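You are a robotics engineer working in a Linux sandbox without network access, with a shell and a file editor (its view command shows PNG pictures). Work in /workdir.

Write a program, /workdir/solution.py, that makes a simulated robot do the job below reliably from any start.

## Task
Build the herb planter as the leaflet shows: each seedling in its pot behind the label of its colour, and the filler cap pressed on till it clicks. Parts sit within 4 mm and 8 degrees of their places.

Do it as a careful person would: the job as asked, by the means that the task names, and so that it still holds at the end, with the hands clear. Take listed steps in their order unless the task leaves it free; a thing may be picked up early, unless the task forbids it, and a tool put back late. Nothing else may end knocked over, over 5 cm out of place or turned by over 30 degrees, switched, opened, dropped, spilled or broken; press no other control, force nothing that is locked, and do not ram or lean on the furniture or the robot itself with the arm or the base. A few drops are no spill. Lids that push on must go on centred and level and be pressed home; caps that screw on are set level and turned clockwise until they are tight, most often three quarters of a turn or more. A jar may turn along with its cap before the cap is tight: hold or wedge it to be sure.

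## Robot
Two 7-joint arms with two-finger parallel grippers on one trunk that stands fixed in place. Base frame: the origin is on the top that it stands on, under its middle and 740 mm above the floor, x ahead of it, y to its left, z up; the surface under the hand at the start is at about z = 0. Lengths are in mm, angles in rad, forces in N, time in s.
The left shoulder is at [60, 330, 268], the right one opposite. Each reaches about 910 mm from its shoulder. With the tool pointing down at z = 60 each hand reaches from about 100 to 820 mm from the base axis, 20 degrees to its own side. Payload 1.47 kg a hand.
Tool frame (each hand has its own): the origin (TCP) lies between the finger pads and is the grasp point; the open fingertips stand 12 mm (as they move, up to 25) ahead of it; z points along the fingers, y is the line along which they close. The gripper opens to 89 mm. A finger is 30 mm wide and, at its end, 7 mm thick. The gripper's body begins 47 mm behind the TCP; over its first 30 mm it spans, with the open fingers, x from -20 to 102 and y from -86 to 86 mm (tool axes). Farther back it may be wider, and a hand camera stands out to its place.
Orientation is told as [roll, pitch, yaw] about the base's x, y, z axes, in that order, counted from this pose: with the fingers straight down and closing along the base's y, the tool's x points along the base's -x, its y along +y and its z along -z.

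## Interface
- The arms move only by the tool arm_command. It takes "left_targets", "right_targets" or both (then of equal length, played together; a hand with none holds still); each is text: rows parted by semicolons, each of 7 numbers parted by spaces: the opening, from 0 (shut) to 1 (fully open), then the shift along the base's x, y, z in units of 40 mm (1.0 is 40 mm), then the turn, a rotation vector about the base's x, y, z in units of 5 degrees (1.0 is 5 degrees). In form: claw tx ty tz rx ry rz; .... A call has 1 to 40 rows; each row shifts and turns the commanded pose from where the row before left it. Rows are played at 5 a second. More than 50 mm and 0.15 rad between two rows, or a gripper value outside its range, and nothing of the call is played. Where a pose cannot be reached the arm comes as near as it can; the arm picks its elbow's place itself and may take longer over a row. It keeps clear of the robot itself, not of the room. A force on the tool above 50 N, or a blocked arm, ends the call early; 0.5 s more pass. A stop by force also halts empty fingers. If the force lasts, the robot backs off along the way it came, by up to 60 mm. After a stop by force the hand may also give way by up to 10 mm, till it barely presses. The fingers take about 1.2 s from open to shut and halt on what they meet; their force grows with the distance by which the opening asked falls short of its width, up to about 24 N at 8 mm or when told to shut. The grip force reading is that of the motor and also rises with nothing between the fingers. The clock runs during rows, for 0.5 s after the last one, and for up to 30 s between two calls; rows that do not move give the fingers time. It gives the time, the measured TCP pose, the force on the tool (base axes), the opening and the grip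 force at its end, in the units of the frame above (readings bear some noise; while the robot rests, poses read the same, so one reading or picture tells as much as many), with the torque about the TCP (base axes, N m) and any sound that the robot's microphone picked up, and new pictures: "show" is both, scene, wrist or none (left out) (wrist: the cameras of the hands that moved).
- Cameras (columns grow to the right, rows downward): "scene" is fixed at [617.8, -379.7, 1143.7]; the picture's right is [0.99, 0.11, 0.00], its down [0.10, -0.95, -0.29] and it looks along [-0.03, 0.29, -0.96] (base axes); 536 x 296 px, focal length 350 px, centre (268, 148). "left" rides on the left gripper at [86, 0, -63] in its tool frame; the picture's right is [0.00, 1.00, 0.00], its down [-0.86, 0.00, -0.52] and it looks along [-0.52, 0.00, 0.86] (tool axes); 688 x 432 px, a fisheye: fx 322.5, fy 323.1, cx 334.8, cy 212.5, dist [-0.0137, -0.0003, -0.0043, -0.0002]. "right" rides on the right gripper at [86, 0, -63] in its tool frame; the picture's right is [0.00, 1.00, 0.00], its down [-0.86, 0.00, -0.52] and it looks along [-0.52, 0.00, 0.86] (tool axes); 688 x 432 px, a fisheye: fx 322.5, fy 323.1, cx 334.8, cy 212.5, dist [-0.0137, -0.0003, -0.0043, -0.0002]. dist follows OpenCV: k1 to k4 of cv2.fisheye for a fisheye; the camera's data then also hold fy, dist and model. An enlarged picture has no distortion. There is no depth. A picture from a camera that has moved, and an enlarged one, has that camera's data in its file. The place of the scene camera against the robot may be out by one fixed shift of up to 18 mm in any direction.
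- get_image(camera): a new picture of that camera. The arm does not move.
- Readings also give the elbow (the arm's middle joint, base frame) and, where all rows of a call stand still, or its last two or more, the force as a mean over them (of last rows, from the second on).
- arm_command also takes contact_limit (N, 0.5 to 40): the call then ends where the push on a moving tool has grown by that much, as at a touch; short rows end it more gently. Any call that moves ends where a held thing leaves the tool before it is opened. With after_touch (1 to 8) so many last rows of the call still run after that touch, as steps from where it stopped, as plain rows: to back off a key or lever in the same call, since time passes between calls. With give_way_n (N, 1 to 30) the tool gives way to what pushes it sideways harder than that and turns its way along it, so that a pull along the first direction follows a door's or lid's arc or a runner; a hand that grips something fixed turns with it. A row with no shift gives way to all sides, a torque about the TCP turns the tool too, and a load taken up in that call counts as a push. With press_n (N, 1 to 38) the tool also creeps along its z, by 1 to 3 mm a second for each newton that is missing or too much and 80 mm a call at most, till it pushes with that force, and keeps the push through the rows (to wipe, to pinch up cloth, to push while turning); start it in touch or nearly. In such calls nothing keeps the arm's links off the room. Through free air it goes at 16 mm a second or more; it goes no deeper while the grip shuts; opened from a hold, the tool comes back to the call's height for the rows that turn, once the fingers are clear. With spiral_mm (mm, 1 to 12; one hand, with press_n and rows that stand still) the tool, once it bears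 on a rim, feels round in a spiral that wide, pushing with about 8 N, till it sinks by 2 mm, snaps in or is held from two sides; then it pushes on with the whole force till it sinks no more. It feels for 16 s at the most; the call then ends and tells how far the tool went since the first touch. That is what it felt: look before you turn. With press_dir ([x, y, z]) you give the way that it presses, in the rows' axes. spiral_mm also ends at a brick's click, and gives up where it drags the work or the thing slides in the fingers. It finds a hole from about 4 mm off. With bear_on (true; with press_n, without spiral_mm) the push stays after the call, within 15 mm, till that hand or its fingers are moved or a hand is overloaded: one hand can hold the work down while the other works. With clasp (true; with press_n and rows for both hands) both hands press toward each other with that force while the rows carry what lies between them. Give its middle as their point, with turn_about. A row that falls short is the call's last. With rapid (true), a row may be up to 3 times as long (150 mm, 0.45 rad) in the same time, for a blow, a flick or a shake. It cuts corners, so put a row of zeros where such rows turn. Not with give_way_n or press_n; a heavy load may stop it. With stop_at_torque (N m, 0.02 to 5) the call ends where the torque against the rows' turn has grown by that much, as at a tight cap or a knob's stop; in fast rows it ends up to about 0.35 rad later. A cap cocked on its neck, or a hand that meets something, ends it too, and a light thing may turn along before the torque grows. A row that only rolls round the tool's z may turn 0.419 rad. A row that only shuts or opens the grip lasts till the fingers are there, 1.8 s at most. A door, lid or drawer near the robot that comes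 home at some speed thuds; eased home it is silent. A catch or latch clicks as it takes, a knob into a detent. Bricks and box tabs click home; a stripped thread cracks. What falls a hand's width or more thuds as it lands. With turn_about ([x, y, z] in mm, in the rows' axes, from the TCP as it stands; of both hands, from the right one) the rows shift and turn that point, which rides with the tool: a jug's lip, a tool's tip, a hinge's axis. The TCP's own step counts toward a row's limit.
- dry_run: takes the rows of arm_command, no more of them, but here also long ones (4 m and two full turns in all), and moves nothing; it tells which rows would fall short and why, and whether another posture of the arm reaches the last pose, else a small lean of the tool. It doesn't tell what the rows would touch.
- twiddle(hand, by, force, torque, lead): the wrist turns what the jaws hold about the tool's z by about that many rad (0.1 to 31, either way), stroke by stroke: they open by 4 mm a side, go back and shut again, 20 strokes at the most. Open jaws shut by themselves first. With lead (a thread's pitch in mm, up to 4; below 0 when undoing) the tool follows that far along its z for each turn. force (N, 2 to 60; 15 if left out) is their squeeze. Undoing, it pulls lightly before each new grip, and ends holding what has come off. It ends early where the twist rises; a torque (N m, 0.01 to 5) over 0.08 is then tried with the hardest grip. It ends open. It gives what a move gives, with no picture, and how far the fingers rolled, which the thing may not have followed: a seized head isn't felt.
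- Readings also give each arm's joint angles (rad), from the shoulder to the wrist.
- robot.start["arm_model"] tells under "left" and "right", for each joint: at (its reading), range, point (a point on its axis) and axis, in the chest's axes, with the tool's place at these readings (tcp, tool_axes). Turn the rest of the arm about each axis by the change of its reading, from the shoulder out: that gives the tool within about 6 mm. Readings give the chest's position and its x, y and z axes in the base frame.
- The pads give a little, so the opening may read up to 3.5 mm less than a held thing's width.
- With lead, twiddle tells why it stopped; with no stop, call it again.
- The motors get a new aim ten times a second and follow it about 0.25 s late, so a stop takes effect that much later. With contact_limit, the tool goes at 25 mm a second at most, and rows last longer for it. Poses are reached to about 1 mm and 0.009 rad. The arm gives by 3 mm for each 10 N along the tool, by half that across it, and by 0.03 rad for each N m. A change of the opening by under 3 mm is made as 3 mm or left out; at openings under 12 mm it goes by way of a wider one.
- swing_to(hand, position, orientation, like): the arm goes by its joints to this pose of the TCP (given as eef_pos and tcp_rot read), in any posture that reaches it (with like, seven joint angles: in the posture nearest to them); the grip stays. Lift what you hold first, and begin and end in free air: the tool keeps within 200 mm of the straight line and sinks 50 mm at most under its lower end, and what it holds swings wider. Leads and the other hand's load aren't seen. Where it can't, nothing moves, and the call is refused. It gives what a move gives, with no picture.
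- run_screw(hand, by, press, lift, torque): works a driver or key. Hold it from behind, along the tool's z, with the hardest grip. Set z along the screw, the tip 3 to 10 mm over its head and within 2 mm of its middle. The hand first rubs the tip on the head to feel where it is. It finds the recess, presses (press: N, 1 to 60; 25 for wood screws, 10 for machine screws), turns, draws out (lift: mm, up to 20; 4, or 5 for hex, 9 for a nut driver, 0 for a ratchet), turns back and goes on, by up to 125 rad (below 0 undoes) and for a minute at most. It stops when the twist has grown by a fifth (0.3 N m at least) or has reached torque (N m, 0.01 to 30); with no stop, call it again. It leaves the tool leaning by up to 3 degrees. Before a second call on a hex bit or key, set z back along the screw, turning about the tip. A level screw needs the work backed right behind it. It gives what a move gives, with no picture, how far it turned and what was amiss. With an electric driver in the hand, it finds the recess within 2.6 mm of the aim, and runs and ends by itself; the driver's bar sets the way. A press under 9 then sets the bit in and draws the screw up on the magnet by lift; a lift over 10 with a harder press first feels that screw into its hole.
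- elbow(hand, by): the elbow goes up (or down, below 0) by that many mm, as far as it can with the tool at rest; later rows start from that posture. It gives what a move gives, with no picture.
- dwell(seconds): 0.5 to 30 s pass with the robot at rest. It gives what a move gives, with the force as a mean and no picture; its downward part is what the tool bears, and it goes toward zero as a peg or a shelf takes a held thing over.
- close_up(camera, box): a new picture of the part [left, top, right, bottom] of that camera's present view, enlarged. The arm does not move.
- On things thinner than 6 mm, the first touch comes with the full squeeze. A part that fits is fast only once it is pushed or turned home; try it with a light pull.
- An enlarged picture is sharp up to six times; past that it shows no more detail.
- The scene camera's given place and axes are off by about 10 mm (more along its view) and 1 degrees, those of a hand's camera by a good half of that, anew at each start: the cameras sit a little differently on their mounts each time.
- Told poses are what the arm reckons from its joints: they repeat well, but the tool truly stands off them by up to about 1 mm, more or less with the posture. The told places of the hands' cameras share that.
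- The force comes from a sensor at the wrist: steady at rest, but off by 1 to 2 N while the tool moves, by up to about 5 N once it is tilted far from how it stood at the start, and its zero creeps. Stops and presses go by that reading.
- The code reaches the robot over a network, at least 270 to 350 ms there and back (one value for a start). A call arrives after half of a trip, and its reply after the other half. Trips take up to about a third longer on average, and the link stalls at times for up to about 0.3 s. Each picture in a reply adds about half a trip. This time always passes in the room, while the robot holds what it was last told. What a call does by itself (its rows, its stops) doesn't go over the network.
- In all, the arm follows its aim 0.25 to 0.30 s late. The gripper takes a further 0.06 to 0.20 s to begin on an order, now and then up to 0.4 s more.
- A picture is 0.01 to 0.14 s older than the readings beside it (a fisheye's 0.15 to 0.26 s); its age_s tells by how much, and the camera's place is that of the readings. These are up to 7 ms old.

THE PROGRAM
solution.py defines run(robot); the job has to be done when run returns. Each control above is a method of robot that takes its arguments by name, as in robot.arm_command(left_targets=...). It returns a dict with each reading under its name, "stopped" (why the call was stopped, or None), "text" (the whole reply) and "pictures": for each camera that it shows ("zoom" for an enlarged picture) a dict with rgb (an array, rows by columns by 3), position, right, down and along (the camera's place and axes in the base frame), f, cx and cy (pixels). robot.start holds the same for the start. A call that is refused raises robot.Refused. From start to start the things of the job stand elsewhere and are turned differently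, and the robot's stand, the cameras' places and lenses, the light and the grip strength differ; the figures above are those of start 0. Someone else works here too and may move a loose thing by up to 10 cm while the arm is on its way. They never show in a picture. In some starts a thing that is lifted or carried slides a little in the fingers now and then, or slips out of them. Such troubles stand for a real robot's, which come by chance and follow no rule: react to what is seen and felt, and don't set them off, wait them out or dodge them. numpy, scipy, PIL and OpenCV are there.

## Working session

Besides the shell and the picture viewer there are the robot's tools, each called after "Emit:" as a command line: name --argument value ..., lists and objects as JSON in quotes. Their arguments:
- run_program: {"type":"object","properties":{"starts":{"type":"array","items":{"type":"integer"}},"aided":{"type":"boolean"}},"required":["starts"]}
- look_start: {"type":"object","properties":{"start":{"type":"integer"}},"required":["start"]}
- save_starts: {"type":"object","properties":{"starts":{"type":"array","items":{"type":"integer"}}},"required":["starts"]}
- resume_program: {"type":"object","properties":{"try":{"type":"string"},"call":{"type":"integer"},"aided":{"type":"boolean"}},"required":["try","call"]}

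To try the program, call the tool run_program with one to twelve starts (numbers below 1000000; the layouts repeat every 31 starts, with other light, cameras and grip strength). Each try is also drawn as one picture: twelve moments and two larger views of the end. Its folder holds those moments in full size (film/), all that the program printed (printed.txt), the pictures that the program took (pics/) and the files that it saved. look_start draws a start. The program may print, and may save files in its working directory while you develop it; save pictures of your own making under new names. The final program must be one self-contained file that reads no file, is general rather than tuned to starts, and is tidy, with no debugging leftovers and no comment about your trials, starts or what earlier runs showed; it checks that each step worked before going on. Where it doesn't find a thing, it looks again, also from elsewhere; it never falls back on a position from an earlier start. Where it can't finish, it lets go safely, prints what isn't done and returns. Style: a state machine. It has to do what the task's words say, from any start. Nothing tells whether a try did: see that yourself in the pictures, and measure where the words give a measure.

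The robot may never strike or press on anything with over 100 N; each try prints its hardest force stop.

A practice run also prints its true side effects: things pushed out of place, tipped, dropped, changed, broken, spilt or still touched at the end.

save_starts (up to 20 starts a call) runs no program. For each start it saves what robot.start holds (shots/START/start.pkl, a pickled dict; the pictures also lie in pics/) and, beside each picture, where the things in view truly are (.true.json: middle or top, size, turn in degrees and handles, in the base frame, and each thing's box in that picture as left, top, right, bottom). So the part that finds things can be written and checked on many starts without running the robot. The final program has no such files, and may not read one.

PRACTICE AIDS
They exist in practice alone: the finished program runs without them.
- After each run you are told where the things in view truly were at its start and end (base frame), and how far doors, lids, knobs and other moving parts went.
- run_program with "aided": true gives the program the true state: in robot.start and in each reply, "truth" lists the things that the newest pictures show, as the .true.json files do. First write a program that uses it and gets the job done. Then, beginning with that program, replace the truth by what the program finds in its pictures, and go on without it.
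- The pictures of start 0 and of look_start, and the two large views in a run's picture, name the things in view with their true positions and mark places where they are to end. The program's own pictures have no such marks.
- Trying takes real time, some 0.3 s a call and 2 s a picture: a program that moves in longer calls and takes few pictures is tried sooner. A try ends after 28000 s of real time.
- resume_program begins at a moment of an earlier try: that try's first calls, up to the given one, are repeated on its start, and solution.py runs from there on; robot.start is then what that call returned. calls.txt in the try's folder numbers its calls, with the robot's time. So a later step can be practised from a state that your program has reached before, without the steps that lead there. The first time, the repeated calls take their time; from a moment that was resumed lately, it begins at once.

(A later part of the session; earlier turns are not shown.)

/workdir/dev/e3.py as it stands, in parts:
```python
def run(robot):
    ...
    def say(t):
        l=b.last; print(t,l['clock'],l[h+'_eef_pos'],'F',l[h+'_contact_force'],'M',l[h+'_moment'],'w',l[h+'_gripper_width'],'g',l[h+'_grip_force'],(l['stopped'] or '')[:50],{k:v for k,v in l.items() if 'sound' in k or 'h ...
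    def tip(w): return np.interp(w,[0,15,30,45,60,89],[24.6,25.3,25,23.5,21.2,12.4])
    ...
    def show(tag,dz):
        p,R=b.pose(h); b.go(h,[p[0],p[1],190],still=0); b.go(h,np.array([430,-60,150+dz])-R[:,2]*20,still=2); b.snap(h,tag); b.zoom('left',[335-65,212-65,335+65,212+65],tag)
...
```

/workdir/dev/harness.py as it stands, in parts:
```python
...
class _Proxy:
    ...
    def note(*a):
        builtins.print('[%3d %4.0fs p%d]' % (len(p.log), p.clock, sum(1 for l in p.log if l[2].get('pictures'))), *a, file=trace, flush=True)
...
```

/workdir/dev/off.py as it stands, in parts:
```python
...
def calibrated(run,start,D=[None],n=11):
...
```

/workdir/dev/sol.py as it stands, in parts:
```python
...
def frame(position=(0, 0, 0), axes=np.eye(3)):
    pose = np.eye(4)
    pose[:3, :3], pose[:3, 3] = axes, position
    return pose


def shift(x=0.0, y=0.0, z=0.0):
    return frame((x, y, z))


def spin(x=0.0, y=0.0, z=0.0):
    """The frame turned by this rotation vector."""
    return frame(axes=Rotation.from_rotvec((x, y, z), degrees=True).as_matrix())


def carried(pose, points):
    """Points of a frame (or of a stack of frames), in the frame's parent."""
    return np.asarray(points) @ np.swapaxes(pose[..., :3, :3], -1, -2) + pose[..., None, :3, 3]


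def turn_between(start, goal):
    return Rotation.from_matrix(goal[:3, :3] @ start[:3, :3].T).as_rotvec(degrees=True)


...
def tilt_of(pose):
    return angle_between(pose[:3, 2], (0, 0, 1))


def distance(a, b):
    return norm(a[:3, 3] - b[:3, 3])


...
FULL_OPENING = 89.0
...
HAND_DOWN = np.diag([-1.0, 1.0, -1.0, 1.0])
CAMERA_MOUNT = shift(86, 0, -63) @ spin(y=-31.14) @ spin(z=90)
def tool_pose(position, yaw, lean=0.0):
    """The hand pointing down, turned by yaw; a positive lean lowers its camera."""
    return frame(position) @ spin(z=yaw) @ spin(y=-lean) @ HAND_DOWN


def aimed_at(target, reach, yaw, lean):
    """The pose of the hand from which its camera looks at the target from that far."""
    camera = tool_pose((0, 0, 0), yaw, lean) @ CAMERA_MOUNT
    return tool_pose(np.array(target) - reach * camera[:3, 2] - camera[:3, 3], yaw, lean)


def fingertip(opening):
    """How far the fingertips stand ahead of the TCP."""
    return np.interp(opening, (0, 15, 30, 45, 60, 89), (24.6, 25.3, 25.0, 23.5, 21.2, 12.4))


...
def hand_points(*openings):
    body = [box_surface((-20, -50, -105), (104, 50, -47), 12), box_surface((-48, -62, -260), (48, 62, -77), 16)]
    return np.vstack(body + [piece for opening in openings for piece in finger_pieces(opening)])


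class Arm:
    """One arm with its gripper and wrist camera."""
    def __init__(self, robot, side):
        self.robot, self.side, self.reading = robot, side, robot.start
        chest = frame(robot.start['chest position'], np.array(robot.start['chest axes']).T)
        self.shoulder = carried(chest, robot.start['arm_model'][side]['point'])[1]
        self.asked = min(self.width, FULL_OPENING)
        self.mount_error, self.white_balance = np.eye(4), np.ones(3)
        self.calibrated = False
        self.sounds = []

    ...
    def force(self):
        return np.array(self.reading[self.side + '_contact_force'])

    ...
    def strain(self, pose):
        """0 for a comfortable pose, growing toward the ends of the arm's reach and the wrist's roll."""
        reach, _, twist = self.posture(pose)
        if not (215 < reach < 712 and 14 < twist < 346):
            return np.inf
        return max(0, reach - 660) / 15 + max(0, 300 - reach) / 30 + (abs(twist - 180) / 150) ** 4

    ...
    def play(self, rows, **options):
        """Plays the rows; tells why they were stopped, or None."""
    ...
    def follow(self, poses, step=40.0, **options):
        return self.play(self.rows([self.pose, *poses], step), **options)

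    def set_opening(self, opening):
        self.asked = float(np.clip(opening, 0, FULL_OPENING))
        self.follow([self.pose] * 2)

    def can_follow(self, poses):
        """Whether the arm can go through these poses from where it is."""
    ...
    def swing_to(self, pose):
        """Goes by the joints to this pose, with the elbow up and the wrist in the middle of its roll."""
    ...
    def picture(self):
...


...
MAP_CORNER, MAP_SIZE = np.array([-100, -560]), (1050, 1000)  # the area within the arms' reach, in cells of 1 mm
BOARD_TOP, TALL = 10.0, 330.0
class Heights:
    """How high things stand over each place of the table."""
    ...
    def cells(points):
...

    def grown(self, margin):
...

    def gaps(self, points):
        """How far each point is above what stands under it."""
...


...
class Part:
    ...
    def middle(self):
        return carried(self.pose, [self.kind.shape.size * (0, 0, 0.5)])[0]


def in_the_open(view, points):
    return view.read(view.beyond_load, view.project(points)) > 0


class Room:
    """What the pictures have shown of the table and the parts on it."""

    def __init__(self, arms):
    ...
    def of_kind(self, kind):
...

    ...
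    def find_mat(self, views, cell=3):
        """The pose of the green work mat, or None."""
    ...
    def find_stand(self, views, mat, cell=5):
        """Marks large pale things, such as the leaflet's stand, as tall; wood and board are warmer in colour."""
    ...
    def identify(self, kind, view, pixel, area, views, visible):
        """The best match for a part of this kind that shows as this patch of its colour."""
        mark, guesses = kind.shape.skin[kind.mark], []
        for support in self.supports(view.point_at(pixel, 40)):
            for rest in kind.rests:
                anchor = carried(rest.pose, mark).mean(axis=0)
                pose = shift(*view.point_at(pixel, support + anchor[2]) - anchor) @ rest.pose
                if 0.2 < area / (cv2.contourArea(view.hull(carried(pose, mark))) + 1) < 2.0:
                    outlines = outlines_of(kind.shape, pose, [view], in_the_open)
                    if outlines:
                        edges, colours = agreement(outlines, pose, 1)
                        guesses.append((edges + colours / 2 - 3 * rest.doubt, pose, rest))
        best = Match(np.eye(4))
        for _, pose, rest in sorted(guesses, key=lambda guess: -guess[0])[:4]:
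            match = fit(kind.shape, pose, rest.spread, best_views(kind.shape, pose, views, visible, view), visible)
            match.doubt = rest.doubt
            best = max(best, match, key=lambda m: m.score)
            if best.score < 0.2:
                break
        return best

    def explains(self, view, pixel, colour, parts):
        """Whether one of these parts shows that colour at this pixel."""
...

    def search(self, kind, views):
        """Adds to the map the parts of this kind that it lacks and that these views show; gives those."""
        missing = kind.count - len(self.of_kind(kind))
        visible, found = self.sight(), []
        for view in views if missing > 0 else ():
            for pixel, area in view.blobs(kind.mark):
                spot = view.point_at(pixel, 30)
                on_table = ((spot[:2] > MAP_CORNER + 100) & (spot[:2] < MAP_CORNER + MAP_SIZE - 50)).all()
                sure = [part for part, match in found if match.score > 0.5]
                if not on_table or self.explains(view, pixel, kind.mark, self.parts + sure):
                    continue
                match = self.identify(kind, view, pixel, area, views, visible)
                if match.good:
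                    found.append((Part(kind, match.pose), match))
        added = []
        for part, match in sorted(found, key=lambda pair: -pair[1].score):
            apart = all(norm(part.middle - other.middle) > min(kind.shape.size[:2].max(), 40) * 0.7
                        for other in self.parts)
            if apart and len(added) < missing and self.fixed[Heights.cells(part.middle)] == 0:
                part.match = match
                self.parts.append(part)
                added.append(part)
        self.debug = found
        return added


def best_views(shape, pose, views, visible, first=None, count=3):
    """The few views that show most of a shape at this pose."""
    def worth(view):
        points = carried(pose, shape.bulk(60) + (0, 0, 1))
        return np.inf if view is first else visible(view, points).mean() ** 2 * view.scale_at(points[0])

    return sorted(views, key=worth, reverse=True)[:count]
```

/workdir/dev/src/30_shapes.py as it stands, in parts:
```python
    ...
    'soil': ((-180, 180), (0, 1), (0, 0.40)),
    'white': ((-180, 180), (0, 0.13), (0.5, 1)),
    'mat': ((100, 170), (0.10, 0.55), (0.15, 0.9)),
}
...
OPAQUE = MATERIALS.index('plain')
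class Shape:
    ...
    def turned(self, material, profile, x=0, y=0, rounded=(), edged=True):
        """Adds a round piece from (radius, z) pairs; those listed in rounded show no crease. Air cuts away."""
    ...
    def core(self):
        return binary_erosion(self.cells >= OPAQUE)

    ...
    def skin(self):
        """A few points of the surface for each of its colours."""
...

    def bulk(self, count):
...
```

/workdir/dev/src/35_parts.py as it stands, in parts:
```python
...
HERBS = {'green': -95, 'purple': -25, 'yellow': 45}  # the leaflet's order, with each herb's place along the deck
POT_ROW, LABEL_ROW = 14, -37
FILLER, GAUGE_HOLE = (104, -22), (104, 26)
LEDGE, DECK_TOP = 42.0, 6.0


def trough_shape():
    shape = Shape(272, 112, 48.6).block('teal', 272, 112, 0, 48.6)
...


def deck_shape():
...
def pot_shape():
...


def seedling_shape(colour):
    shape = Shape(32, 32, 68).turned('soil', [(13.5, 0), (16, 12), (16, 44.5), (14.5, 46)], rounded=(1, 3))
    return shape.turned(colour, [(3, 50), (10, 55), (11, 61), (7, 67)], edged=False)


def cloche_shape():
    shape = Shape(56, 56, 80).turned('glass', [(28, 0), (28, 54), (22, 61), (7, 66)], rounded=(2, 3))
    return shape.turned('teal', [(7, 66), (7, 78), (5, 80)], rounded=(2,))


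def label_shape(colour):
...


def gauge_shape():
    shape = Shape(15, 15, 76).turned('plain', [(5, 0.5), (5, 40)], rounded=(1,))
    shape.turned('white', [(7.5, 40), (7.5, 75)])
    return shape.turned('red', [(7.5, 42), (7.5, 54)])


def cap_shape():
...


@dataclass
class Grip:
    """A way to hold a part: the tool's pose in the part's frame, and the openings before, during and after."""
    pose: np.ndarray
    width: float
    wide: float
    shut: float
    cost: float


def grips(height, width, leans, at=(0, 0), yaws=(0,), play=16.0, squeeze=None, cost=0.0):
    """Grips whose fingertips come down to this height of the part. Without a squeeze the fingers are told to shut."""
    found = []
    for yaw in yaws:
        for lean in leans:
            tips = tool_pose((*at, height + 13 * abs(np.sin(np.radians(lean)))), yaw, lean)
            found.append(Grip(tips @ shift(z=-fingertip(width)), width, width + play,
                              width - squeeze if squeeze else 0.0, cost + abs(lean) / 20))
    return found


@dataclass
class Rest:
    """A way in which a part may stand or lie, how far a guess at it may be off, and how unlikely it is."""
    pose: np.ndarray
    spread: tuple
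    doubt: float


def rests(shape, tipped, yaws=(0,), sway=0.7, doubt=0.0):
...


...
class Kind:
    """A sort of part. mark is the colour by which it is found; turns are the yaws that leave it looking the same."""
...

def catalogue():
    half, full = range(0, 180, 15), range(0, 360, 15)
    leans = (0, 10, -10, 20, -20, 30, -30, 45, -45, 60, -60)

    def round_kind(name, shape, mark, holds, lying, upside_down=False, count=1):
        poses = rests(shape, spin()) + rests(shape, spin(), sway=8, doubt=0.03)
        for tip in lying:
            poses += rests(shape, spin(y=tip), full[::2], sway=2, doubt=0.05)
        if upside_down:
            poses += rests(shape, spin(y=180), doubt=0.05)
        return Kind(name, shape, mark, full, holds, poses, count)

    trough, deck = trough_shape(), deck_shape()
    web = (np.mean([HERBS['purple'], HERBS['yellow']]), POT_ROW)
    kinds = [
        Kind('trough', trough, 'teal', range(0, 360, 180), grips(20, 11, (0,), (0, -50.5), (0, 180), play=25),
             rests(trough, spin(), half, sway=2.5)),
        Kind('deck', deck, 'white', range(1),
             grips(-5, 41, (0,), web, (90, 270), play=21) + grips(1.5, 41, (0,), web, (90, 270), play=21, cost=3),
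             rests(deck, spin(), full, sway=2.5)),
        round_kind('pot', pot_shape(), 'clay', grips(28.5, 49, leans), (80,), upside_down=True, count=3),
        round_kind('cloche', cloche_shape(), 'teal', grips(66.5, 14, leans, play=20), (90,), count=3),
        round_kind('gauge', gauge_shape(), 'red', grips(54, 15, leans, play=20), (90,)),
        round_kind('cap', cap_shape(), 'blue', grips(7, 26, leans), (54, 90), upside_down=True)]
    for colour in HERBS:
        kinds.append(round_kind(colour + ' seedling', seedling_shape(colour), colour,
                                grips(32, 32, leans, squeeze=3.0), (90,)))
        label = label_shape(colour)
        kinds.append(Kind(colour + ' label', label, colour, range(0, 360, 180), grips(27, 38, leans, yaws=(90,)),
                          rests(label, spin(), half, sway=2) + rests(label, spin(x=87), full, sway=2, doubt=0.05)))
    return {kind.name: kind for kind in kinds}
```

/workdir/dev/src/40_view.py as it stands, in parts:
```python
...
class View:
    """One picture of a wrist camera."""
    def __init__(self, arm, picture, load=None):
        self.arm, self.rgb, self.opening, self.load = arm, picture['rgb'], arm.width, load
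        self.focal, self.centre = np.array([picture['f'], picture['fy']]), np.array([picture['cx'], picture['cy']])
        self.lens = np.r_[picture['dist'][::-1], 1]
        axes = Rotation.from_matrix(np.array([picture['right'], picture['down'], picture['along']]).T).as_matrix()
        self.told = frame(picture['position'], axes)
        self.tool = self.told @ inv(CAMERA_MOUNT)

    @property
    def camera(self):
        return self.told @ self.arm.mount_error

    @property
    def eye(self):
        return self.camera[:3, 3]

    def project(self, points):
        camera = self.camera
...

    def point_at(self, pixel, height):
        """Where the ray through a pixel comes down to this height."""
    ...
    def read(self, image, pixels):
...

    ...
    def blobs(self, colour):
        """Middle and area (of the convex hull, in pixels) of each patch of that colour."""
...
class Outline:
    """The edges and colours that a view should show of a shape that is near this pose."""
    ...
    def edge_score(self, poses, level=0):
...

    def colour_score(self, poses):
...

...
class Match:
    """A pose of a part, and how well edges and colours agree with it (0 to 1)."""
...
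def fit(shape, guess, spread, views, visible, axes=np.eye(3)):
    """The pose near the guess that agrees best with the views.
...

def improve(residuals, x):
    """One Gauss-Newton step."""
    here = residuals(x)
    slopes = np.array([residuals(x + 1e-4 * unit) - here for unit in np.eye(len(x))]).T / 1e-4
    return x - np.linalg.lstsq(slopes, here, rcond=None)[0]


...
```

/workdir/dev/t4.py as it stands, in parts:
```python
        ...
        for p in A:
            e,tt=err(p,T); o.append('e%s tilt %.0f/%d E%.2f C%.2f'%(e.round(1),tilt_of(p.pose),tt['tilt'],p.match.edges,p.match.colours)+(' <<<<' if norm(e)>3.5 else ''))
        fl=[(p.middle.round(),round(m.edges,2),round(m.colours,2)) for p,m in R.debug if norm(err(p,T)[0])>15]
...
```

View /tmp/m1.png

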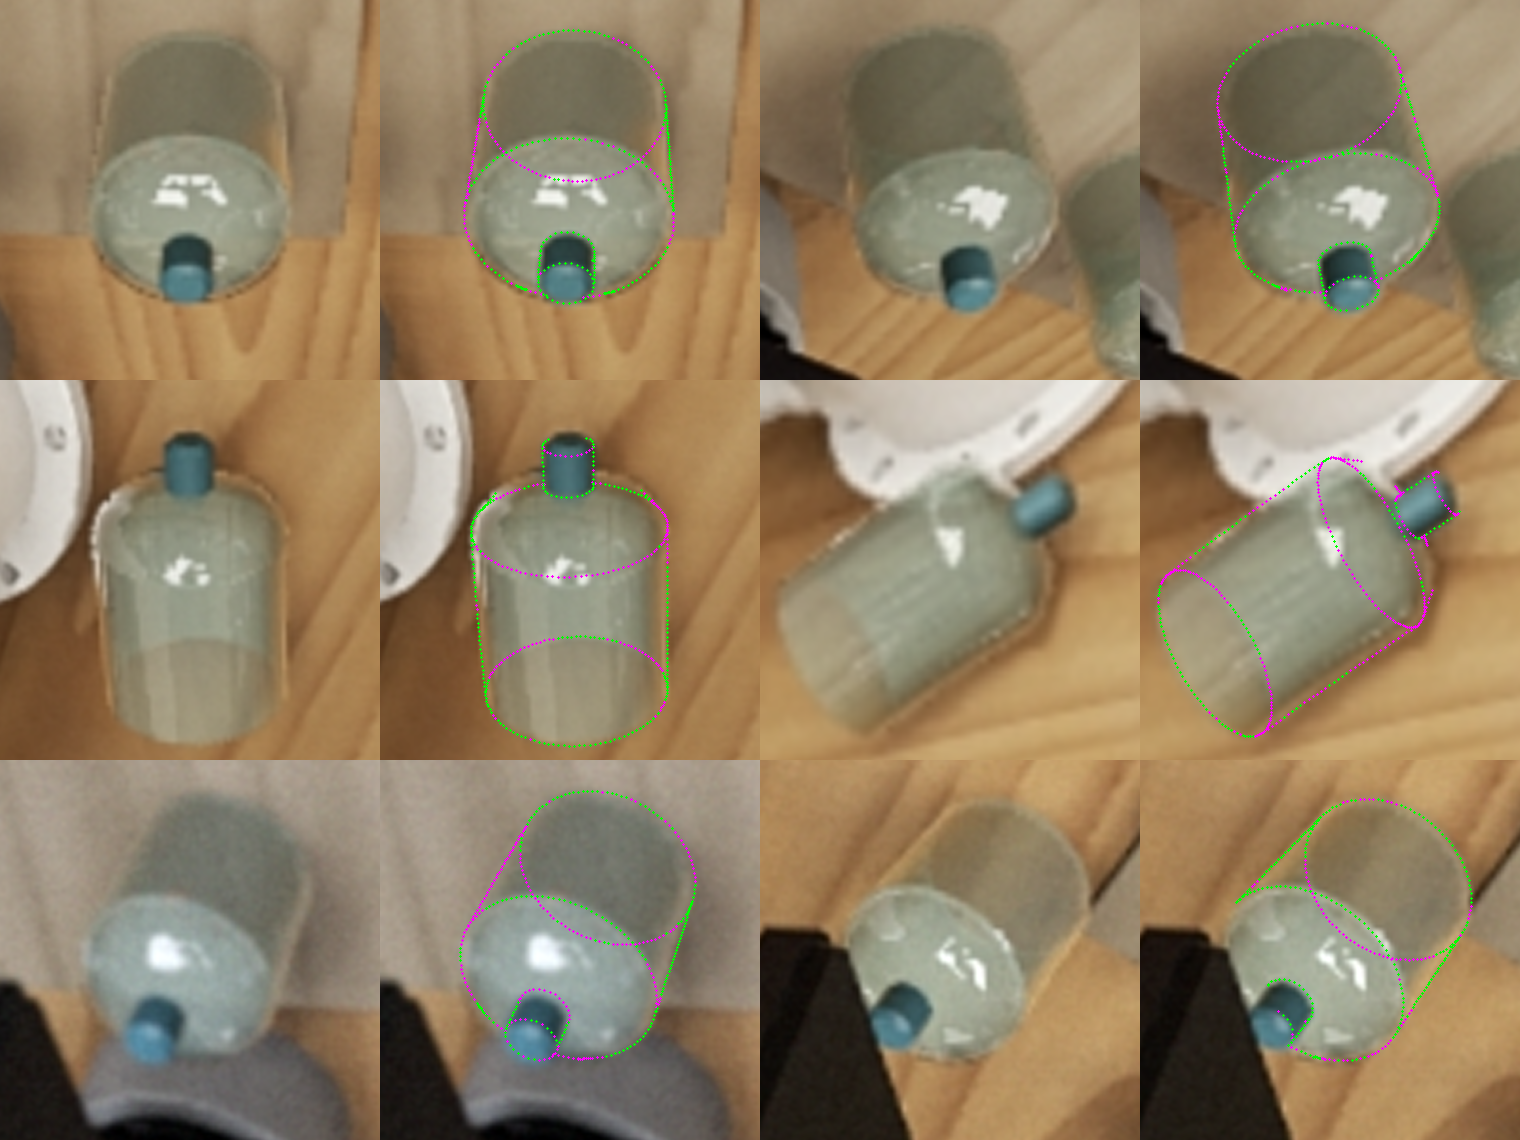

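```bash
cd /workdir/dev; python3 - <<'E'
p='src/30_shapes.py'; s=open(p).read()
s=s.replace("return binary_erosion(self.cells >= OPAQUE)","return binary_erosion(self.cells > 0)")
s=s.replace("""    'white': ((-180, 180), (0, 0.13), (0.5, 1)),
""","""    'white': ((-180, 180), (0, 0.085), (0.5, 1)),
    'pale': ((-180, 180), (0, 0.22), (0.3, 1)),
""")
open(p,'w').write(s)
p='src/35_parts.py'; s=open(p).read()
s=s.replace("[(28, 0), (28, 54), (22, 61), (7, 66)]","[(27.4, 0), (27.4, 54), (22, 61), (7, 66)]").replace("shape.turned('white', [(7.5, 40)","shape.turned('pale', [(7.5, 40)")
a=s.index("@dataclass\nclass Grip"); b=s.index("@dataclass\nclass Rest")
s=s[:a]+'''@dataclass
class Grip:
    """A way to hold a part: the tool's pose in the part's frame, the part's width there, and the openings to ask for."""
    pose: np.ndarray
    width: float
    wide: float
    shut: float
    cost: float


def grips(width, floor, waist=None, depth=12.0, place=np.eye(4), leans=LEANS, play=16.0, squeeze=None, cost=0.0):
    """Grips across this width, leaning about the line along which the fingers close.

    From above, the fingers come down to the part's height floor. For a part that lies on its side they hold it at
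    the height waist and reach past its axis by depth. Without a squeeze they are told to shut.
    """
    tips = []
    for lean in leans:
        sin = np.sin(np.radians(lean))
        tips.append((lean, 10 * sin, floor + 14 * abs(sin), abs(lean) / 20))
    for lean in SIDE_LEANS if waist else ():
        sin, cos = np.sin(np.radians(lean)), np.cos(np.radians(lean))
        tips.append((lean, np.sign(sin) * (depth - 14 * abs(cos)), waist - 11 * abs(sin) * np.sign(round(cos, 3)), 3))
    return [Grip(place @ tool_pose((x, 0, z), 0, lean) @ shift(z=-fingertip(width)), width, width + play,
                 width - squeeze if squeeze else 0.0, cost + extra) for lean, x, z, extra in tips]


'''+s[b:]
a=s.index("def catalogue")
s=s[:a]+'''def catalogue():
    half, full, flip = range(0, 180, 15), range(0, 360, 15), range(0, 360, 180)

    def round_kind(name, shape, mark, holds, tipped, count=1):
        poses = rests(shape, spin()) + rests(shape, spin(), sway=8, doubt=0.03)
        for tip in tipped:
            poses += rests(shape, spin(y=tip), full[::2] if tip < 180 else (0,), sway=2, doubt=0.05)
        return Kind(name, shape, mark, full, holds, poses, count)

    trough, deck = trough_shape(), deck_shape()
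    wall, web = shift(y=-50.5), shift((HERBS['purple'] + HERBS['yellow']) / 2, POT_ROW)
    by_wall = [grip for yaw in flip for grip in grips(11, 20, place=wall @ spin(z=yaw), leans=(0,), play=25)]
    by_web = [grip for yaw in (90, 270) for floor, cost in ((-5, 0), (1.5, 3))
              for grip in grips(28, floor, place=web @ spin(z=yaw), leans=(0,), play=30, cost=cost)]
    by_knob_or_glass = grips(14, 66, play=20) + grips(56, 32, 36, cost=1.0)
    kinds = [Kind('trough', trough, 'teal', flip, by_wall, rests(trough, spin(), half, sway=2.5)),
             Kind('deck', deck, 'white', range(1), by_web, rests(deck, spin(), full, sway=2.5)),
             round_kind('pot', pot_shape(), 'clay', grips(49, 28.5, 33), (80, 180), count=3),
             round_kind('cloche', cloche_shape(), 'teal', by_knob_or_glass, (90,), count=3),
             round_kind('gauge', gauge_shape(), 'red', grips(15, 54, 60, 6, play=20), (90,)),
             round_kind('cap', cap_shape(), 'blue', grips(26, 7.5, 13, 9), (54, 90, 180))]
    for colour in HERBS:
        seedling, label = seedling_shape(colour), label_shape(colour)
        kinds.append(round_kind(colour + ' seedling', seedling, colour, grips(32, 34, 32, squeeze=3.0), (90,)))
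        kinds.append(Kind(colour + ' label', label, colour, flip, grips(38, 27, 33, 2, place=spin(z=90)),
                          rests(label, spin(), half, sway=2) + rests(label, spin(x=87), full, sway=2, doubt=0.05)))
    return {kind.name: kind for kind in kinds}


@dataclass
class Step:
    """One part of the leaflet: its seat in the frame of what carries it, and how deep that lies under its mouth."""
    kind: Kind
    carrier: Kind
    seat: np.ndarray
    depth: float
    part: 'Part' = None
    tries: int = 0


def leaflet(kinds):
    deck = kinds['deck']
    steps = [Step(kinds['trough'], None, np.eye(4), 0), Step(deck, kinds['trough'], shift(z=LEDGE), 6.6)]
    steps += [Step(kinds['pot'], deck, shift(x, POT_ROW, -20), 26) for x in HERBS.values()]
    steps += [Step(kinds[colour + ' seedling'], deck, shift(x, POT_ROW, -16), 36) for colour, x in HERBS.items()]
    steps += [Step(kinds['cloche'], deck, shift(x, POT_ROW, DECK_TOP), 14) for x in HERBS.values()]
    steps += [Step(kinds[colour + ' label'], deck, shift(x, LABEL_ROW, DECK_TOP), 14) for colour, x in HERBS.items()]
    return steps + [Step(kinds['gauge'], deck, shift(*GAUGE_HOLE, -21.7), 40), Step(kinds['cap'], deck, shift(*FILLER, 10.4), 8)]

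'''
s=s.replace("LEDGE, DECK_TOP = 42.0, 6.0\n","LEDGE, DECK_TOP = 42.0, 6.0\nLEANS = (0, 10, -10, 20, -20, 30, -30, 45, -45)\nSIDE_LEANS = (45, -45, 60, -60, 90, -90, 115, -115, 135, -135)\n")
open(p,'w').write(s)

p='src/50_room.py'; s=open(p).read()
s=s.replace("""        best = Match(np.eye(4))
        for _, pose, rest in sorted(guesses, key=lambda guess: -guess[0])[:4]:
""","""        best = Match(np.eye(4))
        for promise, pose, rest in sorted(guesses, key=lambda guess: -guess[0])[:4]:
            if promise < 0.12:
                break
""")
a=s.index("    def search(self"); b=s.index("def best_views")
s=s[:a]+'''    def search(self, kind, views):
        """Adds to the map the parts of this kind that it lacks and that these views show."""
        missing = kind.count - len(self.of_kind(kind))
        visible, found = self.sight() if missing else None, []
        for view in views:
            for pixel, area in view.blobs(kind.mark):
                sure = [part for part in found if part.score > 0.52]
                spot = view.point_at(pixel, 30)
                within = (spot[:2] > MAP_CORNER + 90).all() and (spot[:2] < MAP_CORNER + MAP_SIZE - 50).all()
                if len(sure) >= missing or not within or self.explains(view, pixel, kind.mark, self.parts + sure):
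                    continue
                match = self.identify(kind, view, pixel, area, views, visible)
                part = Part(kind, match.pose, match.score)
                rivals = [other for other in found if other.overlaps(part)]
                if match.good and self.has_room_for(part) and all(other.score < part.score for other in rivals):
                    found = [other for other in found if other not in rivals] + [part]
        self.parts += sorted(found, key=lambda part: -part.score)[:missing]
        note('search', kind.name, missing, [(p.middle.round(), round(tilt_of(p.pose)), round(p.score, 2)) for p in found]) if missing else 0

    def has_room_for(self, part):
        taken = any(other.overlaps(part) for other in self.of_kind(part.kind))
        return not taken and self.fixed[Heights.cells(part.middle)] < TALL

    def mark_holder(self, part):
        """Notes the holder that a label or the gauge stands in."""
        cv2.circle(self.fixed, tuple(int(c) for c in (part.pose[:2, 3] - MAP_CORNER)[::-1]), 9, BOARD_TOP + 16, -1)

    def measure(self, part, views, spread):
        visible = self.sight(without=part)
        return fit(part.kind.shape, part.pose, spread, views, visible)

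    def move(self, part, pose):
        """Updates a part's pose; the parts of the planter move together."""
        change = pose @ inv(part.pose)
        for other in self.parts:
            if other is part or (part.placed and other.placed):
                other.pose = change @ other.pose

    def refresh(self, view, but=None):
        """Looks anew for the loose parts that this view should show, but doesn't."""
        for part in [part for part in self.parts if not part.placed and part is not but]:
            outline = Outline(view, part.kind.shape, part.pose, in_the_open)
            if outline.share < 0.7 or outline.scale < 0.8 or self.shows(outline, part):
                continue
            outline = Outline(view, part.kind.shape, part.pose, self.sight(without=part))
            if outline.share > 0.7 and part.kind.mark in outline.skin and not self.shows(outline, part):
                note('gone', part.kind.name, part.middle.round(), outline.edge_score(part.pose, 1), outline.colour_score(part.pose))
                self.parts.remove(part)
                self.search(part.kind, [view])

    @staticmethod
    def shows(outline, part):
        return outline.edge_score(part.pose, 1) + outline.colour_score(part.pose) > 0.5


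'''+s[b:]
s=s.replace("""    pose: np.ndarray
    placed: bool = False
""","""    pose: np.ndarray
    score: float = 1.0
    placed: bool = False
""").replace("""[self.kind.shape.size * (0, 0, 0.5)])[0]

""","""[self.kind.shape.size * (0, 0, 0.5)])[0]

    @property
    def lowest(self):
        return carried(self.pose, self.kind.shape.bulk(3000))[:, 2].min()

    def overlaps(self, other):
        return norm(self.middle - other.middle) < 0.7 * self.kind.shape.size[:2].max()

""")
s=s.replace("def in_the_open(view, points):\n","def beside_fingers(view, points):\n    return view.read(view.clear, view.project(points)) > 0\n\n\ndef in_the_open(view, points):\n")
open(p,'w').write(s)

p='src/40_view.py'; s=open(p).read()
s=s.replace("""    @property
    def eye(self):""","""    def forget(self):
        \"\"\"Drops what was worked out before the camera was calibrated.\"\"\"
        for name in ('clear', 'beyond_load', 'colours', 'edge_maps'):
            self.__dict__.pop(name, None)

    @property
    def eye(self):""")
s=s.replace("""def improve(residuals""","""def white_balance(pixels):
    \"\"\"The gains that make these pixels grey, leaving out dark and glaring ones.\"\"\"
    pixels = pixels[(pixels.min(axis=1) > 140) & (pixels.max(axis=1) < 246)].astype(float)
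    return 1 / np.median(pixels / pixels.mean(axis=1, keepdims=True), axis=0) if len(pixels) > 30 else np.ones(3)


def improve(residuals""")
open(p,'w').write(s)
E
cat > src/60_plan.py <<'E'

# ---------------------------------------------------------------------------------------------------- planning

CLEARANCE = 14.0        # between what moves and what it passes
FREE_LEVEL = 105.0      # an empty hand crosses the table above all loose parts
CARRY_LEVEL = 36.0      # a load passes above the board and its holders
LOOK_HEIGHT = 85.0


@dataclass
class Plan:
    """How a part is to be moved: the tool's pose in the part's frame, and the part's pose at the end."""
    arm: Arm
    grip: Grip
    hold: np.ndarray
    goal: np.ndarray
    cost: float


class Planner:
    """Chooses grips and ways for one arm among all things but the part that it handles."""

    def __init__(self, arm, room, part=None):
        self.arm, self.part = arm, part
        self.heights = room.heights(without=part)
        self.tight, self.loose = self.heights.grown(2), self.heights.grown(8)
        low = Heights(np.where(self.heights.grid < TALL, self.heights.grid, 0)).grown(int(CLEARANCE))
        self.wide = Heights(np.maximum(low.grid, self.tight.grid))

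    def rise(self, tool, hand, ground):
        """How far the hand must be raised from this pose to stand clear."""
        points = carried(tool, hand)
        return max(0.0, 1 - self.tight.gaps(points).min(), ground + 1 - points[:, 2].min())

    def stance(self, tool, hand, ground, allowance):
        """What speaks against this pose of the hand; infinite where it can't be taken."""
        cost = self.arm.strain(tool)
        rise = self.rise(tool, hand, ground) if cost < np.inf else np.inf
        if rise > allowance:
            return np.inf
        crowding = (self.loose.gaps(carried(tool, hand)) + rise < 0).sum()
        sight = np.linspace(carried(tool, [(12, 0, 45)])[0], (tool @ CAMERA_MOUNT)[:3, 3], 30)[8:] + (0, 0, 20)
        blind = self.heights.gaps(sight).min() < 0
        return cost + rise / 5 + min(crowding / 30, 2) + 2 * blind + 12 * abs(tool[2, 1])

    def plans(self, goals, drop):
        """All ways to bring the part to one of these poses, the best first; it may be let go that far above it."""
        part, found = self.part, []
        turns = [spin(z=turn) for turn in part.kind.turns]
        for grip in part.kind.grips:
            hand = hand_points(grip.width, grip.wide)
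            ends = [(goal @ turn, Part(part.kind, goal).lowest) for goal in goals for turn in turns]
            ends = [(self.stance(end @ grip.pose, hand, min(ground, BOARD_TOP), drop), end) for end, ground in ends]
            ends = [(cost, end) for cost, end in ends if cost < np.inf]
            for turn in turns if ends else ():
                take = part.pose @ turn @ grip.pose
                cost = grip.cost + self.stance(take, hand, min(part.lowest, BOARD_TOP), 2.5)
                if cost < np.inf:
                    cost, end = min(((cost + more + norm(turn_between(take, end @ grip.pose)) / 200, end)
                                     for more, end in ends), key=lambda option: option[0])
                    found.append(Plan(self.arm, grip, turn @ grip.pose, end @ inv(turn), cost))
        return sorted(found, key=lambda plan: plan.cost)

    def first_feasible(self, plans):
        """The first of these plans that the arm itself finds within its reach."""
        for plan in plans[:30]:
            take, leave = self.part.pose @ plan.hold, plan.goal @ plan.hold
            above = shift(z=LOOK_HEIGHT) @ take
            load = carried(inv(plan.hold), self.part.kind.shape.bulk(1500))
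            way = self.route(self.arm.pose, above, plan.grip.wide) + [take]
            if self.arm.can_follow(way + self.route(take, leave, plan.grip.width, load)):
                return plan
        return None

    def route(self, start, goal, opening, load=None):
        """Poses from start to goal: straight up, across as low as is safe, and straight down."""
        track = self.arm.track(start, goal)
        moving = hand_points(opening) if load is None else np.vstack([hand_points(opening), load])
        level = FREE_LEVEL if load is None else CARRY_LEVEL
        needed = []
        for pose in track:
            points = carried(pose, moving)
            needed.append(pose[2, 3] + max(0, CLEARANCE - self.wide.gaps(points).min(), level - points[:, 2].min()))
        apart = abs(np.subtract.outer(*[np.arange(len(track))] * 2))
        levels = (np.array(needed) - 18 * np.maximum(apart - 1, 0)).max(axis=1)
        way = [shift(z=z - pose[2, 3]) @ pose for z, pose in zip(levels, track)]
        return [way[0], *way, way[-1], goal]

E
cat > src/70_job.py <<'E'

# ---------------------------------------------------------------------------------------------------- the job

SURVEY = [((430, -270, 0), 350, 180, -20), ((640, -40, 0), 340, 110, -8), ((660, -20, 0), 330, 215, -22),
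          ((430, -60, 0), 430, 270, -31), ((170, 100, 0), 340, 215, -5), ((170, -130, 0), 340, 180, -5)]
IN_HAND_SPREAD = (3, 0.5, 3, 1, 5, 1)
PRESS_LIMIT = 44.0
MOST_TRIES = 7


class Stuck(Exception):
    """The job can't go on."""


class Job:
    """The state machine. Each state is a method that gives the next one."""

    def __init__(self, robot):
        self.robot = robot
        self.right, self.left = Arm(robot, 'right'), Arm(robot, 'left')
        self.arm = self.right
        self.room = Room((self.right, self.left))
        self.kinds = catalogue()
        self.steps = leaflet(self.kinds)
        self.views = []
        self.mat = None             # where the planter is built
        self.spots = []             # flat places from which a part has been taken
        self.step = self.part = self.plan = None
        self.seating = False        # whether the plan leads to the part's seat, or only to a better place for it
        self.in_hand = None         # the held part's pose in the tool frame
        self.attempts = 0
        self.clicked = False

    def run(self):
        state = self.prepare
        while state:
            note('>', state.__name__)
            try:
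                state = state()
            except (Stuck, self.robot.Refused) as reason:
                print(f'Cannot go on: {reason}')
                state = None if state in (self.let_go, self.leave) else self.let_go
        self.report()

    # ------------------------------------------------------------------------------------------------ helpers

    @property
    def load(self):
        return None if self.in_hand is None else carried(self.in_hand, self.part.kind.shape.bulk(1500))

    def planner(self):
        return Planner(self.arm, self.room, None if self.in_hand is None else self.part)

    def look(self):
        self.views = self.views[-11:] + [View(self.arm, self.arm.picture(), self.load)]
        return self.views[-1]

    def travel(self, goal):
        """Moves the hand over the things on the table; tells whether it got there."""
        way = self.planner().route(self.arm.pose, goal, self.arm.asked, self.load)
        stopped = self.arm.follow(way + [goal])
        note('travel', goal[:3, 3], 'top', max(p[2, 3] for p in way), 'off', distance(self.arm.pose, goal), stopped, self.arm.reading[self.arm.side + '_elbow']) if stopped or distance(self.arm.pose, goal) > 2 or self.arm.reading[self.arm.side + '_elbow'][2] < 400 else 0
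        return not stopped and distance(self.arm.pose, goal) < 6

    def look_from(self, target, reach, yaw, lean):
        """A picture of the target from that side, or None if the hand can't get there."""
        pose, planner = aimed_at(target, reach, yaw, lean), self.planner()
        moving = hand_points(FULL_OPENING) if self.load is None else np.vstack([hand_points(self.arm.asked), self.load])
        if self.arm.strain(pose) > 3 or planner.wide.gaps(carried(pose, moving)).min() < CLEARANCE:
            return None
        if not self.arm.can_follow(planner.route(self.arm.pose, pose, self.arm.asked, self.load)):
            return None
        self.travel(pose)
        return self.look()

    def look_around(self, target, reach):
        """Pictures of the target from several sides, one after the other."""
        for yaw, lean in ((180, 0), (100, -5), (260, -5), (140, -28), (220, -28), (60, 15), (300, 15), (20, 0)):
            view = self.look_from(target, reach, yaw, lean)
            if view:
                yield view

    def park(self, arm):
        side = np.sign(arm.shoulder[1])
        arm.swing_to(tool_pose(arm.shoulder * (1, 1, 0) + (250, 60 * side, 330), 180 + 12 * side))

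    def use(self, arm):
        """Hands the work over to this arm."""
        if arm is not self.arm:
            self.arm.follow([shift(z=max(0, 220 - self.arm.pose[2, 3])) @ self.arm.pose])
            self.park(self.arm)
            self.arm = arm

    def carrier(self):
        return self.room.of_kind(self.step.carrier)[0]

    def seat(self):
        """Where the part of this step belongs. Seedling and cloche go where their pot truly stands."""
        if self.step.carrier is None:
            return self.site()
        seat = self.carrier().pose @ self.step.seat
        for pot in self.room.of_kind(self.kinds['pot']):
            offset = pot.middle[:2] - seat[:2, 3]
            if pot.placed and pot is not self.part and norm(offset) < 3:
                seat = shift(*np.clip(offset, -0.8, 0.8)) @ seat
        return seat

    def site(self):
        """The place nearest the mat's middle where the trough has room."""
        heights = self.room.heights(without=self.part).grown(15)
        foot = self.kinds['trough'].shape.bulk(4000)
        places = sorted(((x, y) for x in range(-70, 71, 10) for y in range(-40, 41, 10)), key=norm)
        for place in places:
            if heights.gaps(carried(self.mat @ shift(*place), foot)).min() >= 0:
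                return self.mat @ shift(*place)
        raise Stuck('there is no room for the trough on the mat')

    def find_again(self, part, views):
        """Looks for a part of the planter that isn't where the map has it."""
        others = self.room.parts
        self.room.parts = [other for other in others if not other.placed]
        self.room.search(part.kind, views)
        found, self.room.parts = self.room.of_kind(part.kind), others
        if found:
            poses = [found[0].pose @ spin(z=turn) for turn in part.kind.turns]
            self.room.move(part, min(poses, key=lambda pose: norm(turn_between(pose, part.pose))))
        return bool(found)

    def follow_planter(self, part, view):
        """Measures the trough or the deck anew; tells whether the view shows it."""
        match = self.room.measure(part, [view], (2, 2, 1, 0.4, 0.4, 0.7))
        note('planter', pr(match.pose), 'E%.2f C%.2f' % (match.edges, match.colours))
        if match.edges > 0.35:
            self.room.move(part, match.pose)
        return match.edges > 0.35 or self.find_again(part, [view])

    def measure_in_hand(self, view):
        """Measures how the part sits in the fingers; tells whether it is there at all."""
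        best = Match(np.eye(4))
        for widen in (1, 3.5):
            match = fit(self.part.kind.shape, view.tool @ self.in_hand, np.multiply(IN_HAND_SPREAD, widen), [view],
                        beside_fingers, view.tool[:3, :3])
            best = max(best, match, key=lambda m: m.score)
            if best.score > 0.55:
                break
        note('in hand', pr(self.plan.hold @ inv(view.tool) @ best.pose), 'E%.2f C%.2f' % (best.edges, best.colours), 'w', self.arm.width, self.arm.reading[self.arm.side + '_grip_force'])
        if best.good:
            self.in_hand = inv(view.tool) @ best.pose
        return best.good or (self.plan.grip.shut == 0 and abs(self.arm.width - self.plan.grip.width) < 4)

    def descend(self, depth, limit, slow):
        """Goes straight down, the last stretch slowly, till something is touched; gives how far it still had to go."""
        start, quick = self.arm.pose, max(0.0, depth - slow)
        middle, end = shift(z=-quick) @ start, shift(z=-depth) @ start
        rows = (self.arm.rows([start, middle], 5) if quick else []) + self.arm.rows([middle, end], 2)
        stopped = self.arm.play(rows, contact_limit=limit)
        note('descend', round(depth, 1), 'left', round(self.arm.pose[2, 3] - end[2, 3], 1), 'F', self.arm.force, (stopped or '')[:70], self.arm.reading.get('heard'))
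        return self.arm.pose[2, 3] - end[2, 3]

    def rise(self, height):
        goal = shift(z=height) @ self.arm.pose
        return self.arm.follow([goal, goal], 15)

    # ------------------------------------------------------------------------------------------------ getting ready

    def prepare(self):
        self.park(self.left)
        self.right.swing_to(tool_pose(self.right.shoulder * (1, 1, 0) + (340, 100, 320), 195))
        self.right.set_opening(FULL_OPENING)
        return self.survey

    def survey(self):
        """Pictures of the whole table; they give the deck, the mat and the leaflet's stand."""
        views = [view for view in (self.look_from(*sight) for sight in SURVEY) if view]
        self.balance_white(views)
        deck = self.kinds['deck']
        self.room.search(deck, views)
        more = (view for target, *_ in SURVEY for view in self.look_around(target, 330))
        while (mat := self.room.find_mat(self.views)) is None or not self.room.of_kind(deck):
            if next(more, None) is None:
                raise Stuck('the deck or the mat is not to be seen')
            self.room.search(deck, self.views[-2:])
        self.mat = mat
        self.room.find_stand(self.views, mat)
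        return self.calibrate

    def balance_white(self, views):
        """A first guess at the camera's colour cast, from the palest things in view."""
        pixels = np.vstack([view.rgb[::4, ::4].reshape(-1, 3) for view in views]).astype(float)
        for limit in (0.14, 0.08, 0.05):
            balanced = pixels * self.arm.white_balance
            self.arm.white_balance = white_balance(pixels[np.ptp(balanced, axis=1) < limit * balanced.max(axis=1)])

    def calibrate(self):
        """Views the deck from all round, to learn how the camera sits on its mount and what it makes of white."""
        deck, shape = self.room.of_kind(self.kinds['deck'])[0], self.kinds['deck'].shape
        first = len([view for view in self.views if view.arm is self.arm])
        views = self.views[-first:] if first else []
        for reach in (225, 330):
            for view in self.look_around(deck.middle, reach) if len(views) < first + 4 else ():
                views.append(view)
                if len(views) == first + 5:
                    break
        if not first:
            self.balance_white(views)
        visible = self.room.sight(without=deck)
        matches = [fit(shape, deck.pose, (7, 7, 7, 1, 1, 2), [view], visible) for view in views]
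        seen = [(view, match.pose) for view, match in zip(views, matches)
                if match.edges > 0.42 and Outline(view, shape, match.pose, visible).share > 0.45]
        note('calibration views', [round(m.edges, 2) for m in matches], len(seen))
        if len(seen) < 5 - deck.placed or matches[-1].edges < 0.3:
            self.attempts += 1
            if self.attempts > 3 or not self.find_again(deck, views[-2:]):
                raise Stuck('the camera cannot be calibrated on the deck')
            return self.calibrate
        match = calibrate(self.arm, shape, *zip(*seen), visible)
        white = [view.read(view.rgb, view.project(carried(match.pose, points))) for view, pose in seen
                 for points in Outline(view, shape, pose, visible).skin.values()]
        self.arm.white_balance, self.arm.calibrated = white_balance(np.vstack(white)), True
        note('calibrated', pr(match.pose), round(match.edges, 2), 'mount', pr(self.arm.mount_error), self.arm.white_balance)
        for view in self.views:
            view.forget()
        if deck.placed:
            return self.choose
        deck.pose = match.pose
        return self.map_parts

    def map_parts(self):
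        for kind in self.kinds.values():
            self.room.search(kind, self.views)
        for part in self.room.parts:
            if part.kind.name.endswith(('label', 'gauge')) and tilt_of(part.pose) < 12:
                self.room.mark_holder(part)
        return self.choose

    # ------------------------------------------------------------------------------------------------ taking a part

    def choose(self):
        """Picks the leaflet's next step, a part for it and a way to bring it there."""
        self.step = next((step for step in self.steps if step.part is None), None)
        if self.step is None:
            return self.inspect if self.clicked else self.press
        self.step.tries += 1
        if self.step.tries > MOST_TRIES:
            raise Stuck(f'the {self.step.kind.name} will not go into its place')
        if any(len(self.room.of_kind(kind)) < kind.count for kind in self.kinds.values()):
            self.search()
        loose = [part for part in self.room.of_kind(self.step.kind) if not part.placed]
        if not loose:
            raise Stuck(f'no {self.step.kind.name} is to be seen')
        self.use(self.right)
        options = []
        for self.part in loose:
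            planner = Planner(self.right, self.room, self.part)
            options.append((planner, planner.plans([self.seat()], np.clip(self.step.depth - 4, 0, 9))))
        for planner, plans in sorted(options, key=lambda option: option[1][0].cost if option[1] else np.inf):
            self.part, self.plan, self.seating = planner.part, planner.first_feasible(plans), True
            if self.plan:
                note('plan', self.part.kind.name, self.part.middle.round(), 'cost %.1f' % self.plan.cost, 'w', self.plan.grip.width, 'take', pr(self.part.pose @ self.plan.hold @ HAND_DOWN), 'leave', pr(self.plan.goal @ self.plan.hold @ HAND_DOWN), [i for i, q in enumerate(plans) if q is self.plan], len(plans))
                return self.approach
        return self.choose_detour

    def choose_detour(self):
        """A part that can't go straight to its seat is first stood up, or laid down where it can be taken better."""
        heights = self.room.heights(without=self.part).grown(30)
        upright = [spot for spot in self.spots if heights.gaps(carried(spot, self.part.kind.shape.bulk(300))).min() > 0]
        lying = frame((0, 0, self.part.middle[2] - self.part.lowest), self.part.pose[:3, :3])
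        lying = lying @ shift(z=-self.part.kind.shape.size[2] / 2)
        as_it_lies = [spot @ shift(z=1) @ spin(z=yaw) @ lying for spot in upright for yaw in range(0, 360, 45)]
        for arm in (self.right, self.left):
            planner = Planner(arm, self.room, self.part)
            for goals in (upright, self.handy(as_it_lies, upright)):
                self.plan, self.seating = planner.first_feasible(planner.plans(goals, 2)), False
                if self.plan:
                    note('detour', arm.side, self.part.kind.name, 'cost %.1f' % self.plan.cost, 'w', self.plan.grip.width, 'take', pr(self.part.pose @ self.plan.hold @ HAND_DOWN), 'leave', pr(self.plan.goal @ self.plan.hold @ HAND_DOWN))
                    self.use(arm)
                    return self.approach if arm.calibrated else self.calibrate
        raise Stuck(f'the {self.part.kind.name} cannot be taken where it lies')

    def handy(self, poses, upright):
        """Of these poses of the part, the few from which the right arm can best stand it up."""
        planner, costs = Planner(self.right, self.room, self.part), []
        for pose in poses:
            planner.part = Part(self.part.kind, pose)
            costs.append(min([plan.cost for plan in planner.plans(upright[:1], 2)], default=np.inf))
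        return [poses[i] for i in np.argsort(costs)[:3] if costs[i] < np.inf]

    def search(self):
        """Looks from many sides for the parts that are missing from the map, beginning where the hand is."""
        here = self.arm.pose[:3, 3] * (1, 1, 0)
        self.arm.set_opening(FULL_OPENING)
        for target in [here] + [sight[0] for sight in SURVEY]:
            for count, view in zip(range(3), self.look_around(target, 300)):
                self.room.refresh(view)
                for kind in self.kinds.values():
                    self.room.search(kind, self.views[-1 - count:][::-1])
                if count and all(len(self.room.of_kind(kind)) == kind.count for kind in self.kinds.values()):
                    return

    def approach(self):
        """Looks at the part from above its grip and again from just over it, since it may have been moved."""
        part, plan, views = self.part, self.plan, []
        self.arm.asked = plan.grip.wide
        sway = 1.5 if tilt_of(part.pose) < 3 and part.lowest < BOARD_TOP + 4 else 3
        for close in (False, True):
            take = part.pose @ plan.hold
            top = carried(part.pose, part.kind.shape.bulk(3000))[:, 2].max()
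            over = top + 14 - carried(take, hand_points(plan.grip.wide))[:, 2].min()
            if close:
                self.arm.follow([shift(z=over) @ take] * 3, 20)
            elif not self.travel(shift(z=max(LOOK_HEIGHT, over + 50)) @ take):
                return self.choose
            views.append(self.look())
            self.room.refresh(views[-1], but=part)
            match = self.room.measure(part, views[-1:], (2.5, 2.5, 2, sway, sway, 2))
            note('look', pr(match.pose), 'E%.2f C%.2f' % (match.edges, match.colours), truth_of(part))
            if not match.good or distance(match.pose, part.pose) > 7:
                self.room.parts.remove(part)
                self.room.search(part.kind, views[-1:])
                return self.choose
            part.pose = match.pose
        part.pose = self.room.measure(part, views, (1.5, 1.5, 1.5, sway / 2, sway / 2, 1)).pose
        note('both', pr(part.pose))
        return self.grasp

    def grasp(self):
        part, grip, planner = self.part, self.plan.grip, Planner(self.arm, self.room, self.part)
        take = part.pose @ self.plan.hold
        rise = planner.rise(take, hand_points(grip.width, grip.wide), min(part.lowest, BOARD_TOP))
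        if rise > 4:
            return self.choose
        take = shift(z=rise) @ take
        self.arm.follow([shift(z=self.arm.pose[2, 3] - take[2, 3]) @ take] * 2)
        if self.descend(self.arm.pose[2, 3] - take[2, 3], 6, 0) > 2.5:
            self.rise(50)
            return self.choose
        self.arm.set_opening(grip.shut)
        note('shut', self.arm.width, self.arm.reading[self.arm.side + '_grip_force'], 'F', self.arm.force, 'off', self.arm.pose[:3, 3] - take[:3, 3])
        if abs(self.arm.width - grip.width + 1) > 4:
            self.arm.set_opening(max(grip.wide, self.arm.width + 6))
            self.rise(60)
            return self.choose
        self.in_hand = inv(take) @ part.pose
        if tilt_of(part.pose) < 3 and part.lowest < BOARD_TOP + 3 and part.kind.name.endswith(('pot', 'seedling')):
            self.spots.append(frame(part.pose[:3, 3]))
        return self.lift

    def lift(self):
        load = carried(self.arm.pose, self.load)
        self.rise(max(20, CARRY_LEVEL - load[:, 2].min(), CLEARANCE - self.planner().tight.gaps(load).min()))
        view = self.look()
        if not self.measure_in_hand(view):
            return self.recover
        self.room.refresh(view, but=self.part)
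        self.attempts = 0
        return self.carry

    def recover(self):
        """The part has left the fingers: it is struck off the map, to be looked for anew."""
        self.room.parts.remove(self.part)
        self.in_hand = None
        self.arm.set_opening(self.plan.grip.wide)
        self.rise(50)
        return self.choose

    # ------------------------------------------------------------------------------------------------ placing it

    def goal(self):
        """The plan's goal, kept up with the latest measure of the planter."""
        if not self.seating or self.step.carrier is None:
            return self.plan.goal
        seat = self.seat()
        return min((seat @ spin(z=turn) for turn in self.part.kind.turns),
                   key=lambda pose: norm(turn_between(pose, self.plan.goal)))

    def carry(self):
        self.attempts += 1
        if self.attempts > 2 * MOST_TRIES:
            raise Stuck(f'the {self.part.kind.name} cannot be brought to its place')
        goal = self.goal()
        clear = CLEARANCE - self.planner().loose.gaps(carried(goal, self.part.kind.shape.bulk(1500))).min()
        hover = min(max(clear, self.step.depth * self.seating + CLEARANCE), 62)
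        if self.travel(shift(z=hover) @ goal @ inv(self.in_hand)):
            return self.align
        return self.carry if self.measure_in_hand(self.look()) else self.recover

    def align(self):
        """Measures the part and the planter in one picture and corrects, till the part hangs just over its seat."""
        height = (self.step.depth if self.seating else 0) + 5
        for _ in range(5):
            view = self.look()
            if not self.measure_in_hand(view):
                return self.recover
            if self.seating and self.step.carrier and not self.follow_planter(self.carrier(), view):
                return self.find_planter
            held, wanted = view.tool @ self.in_hand, shift(z=height) @ self.goal()
            miss, askew = wanted[:3, 3] - held[:3, 3], norm(turn_between(held, wanted))
            note('miss', miss, 'askew %.1f' % askew)
            if norm(miss[:2]) > 20:
                return self.carry
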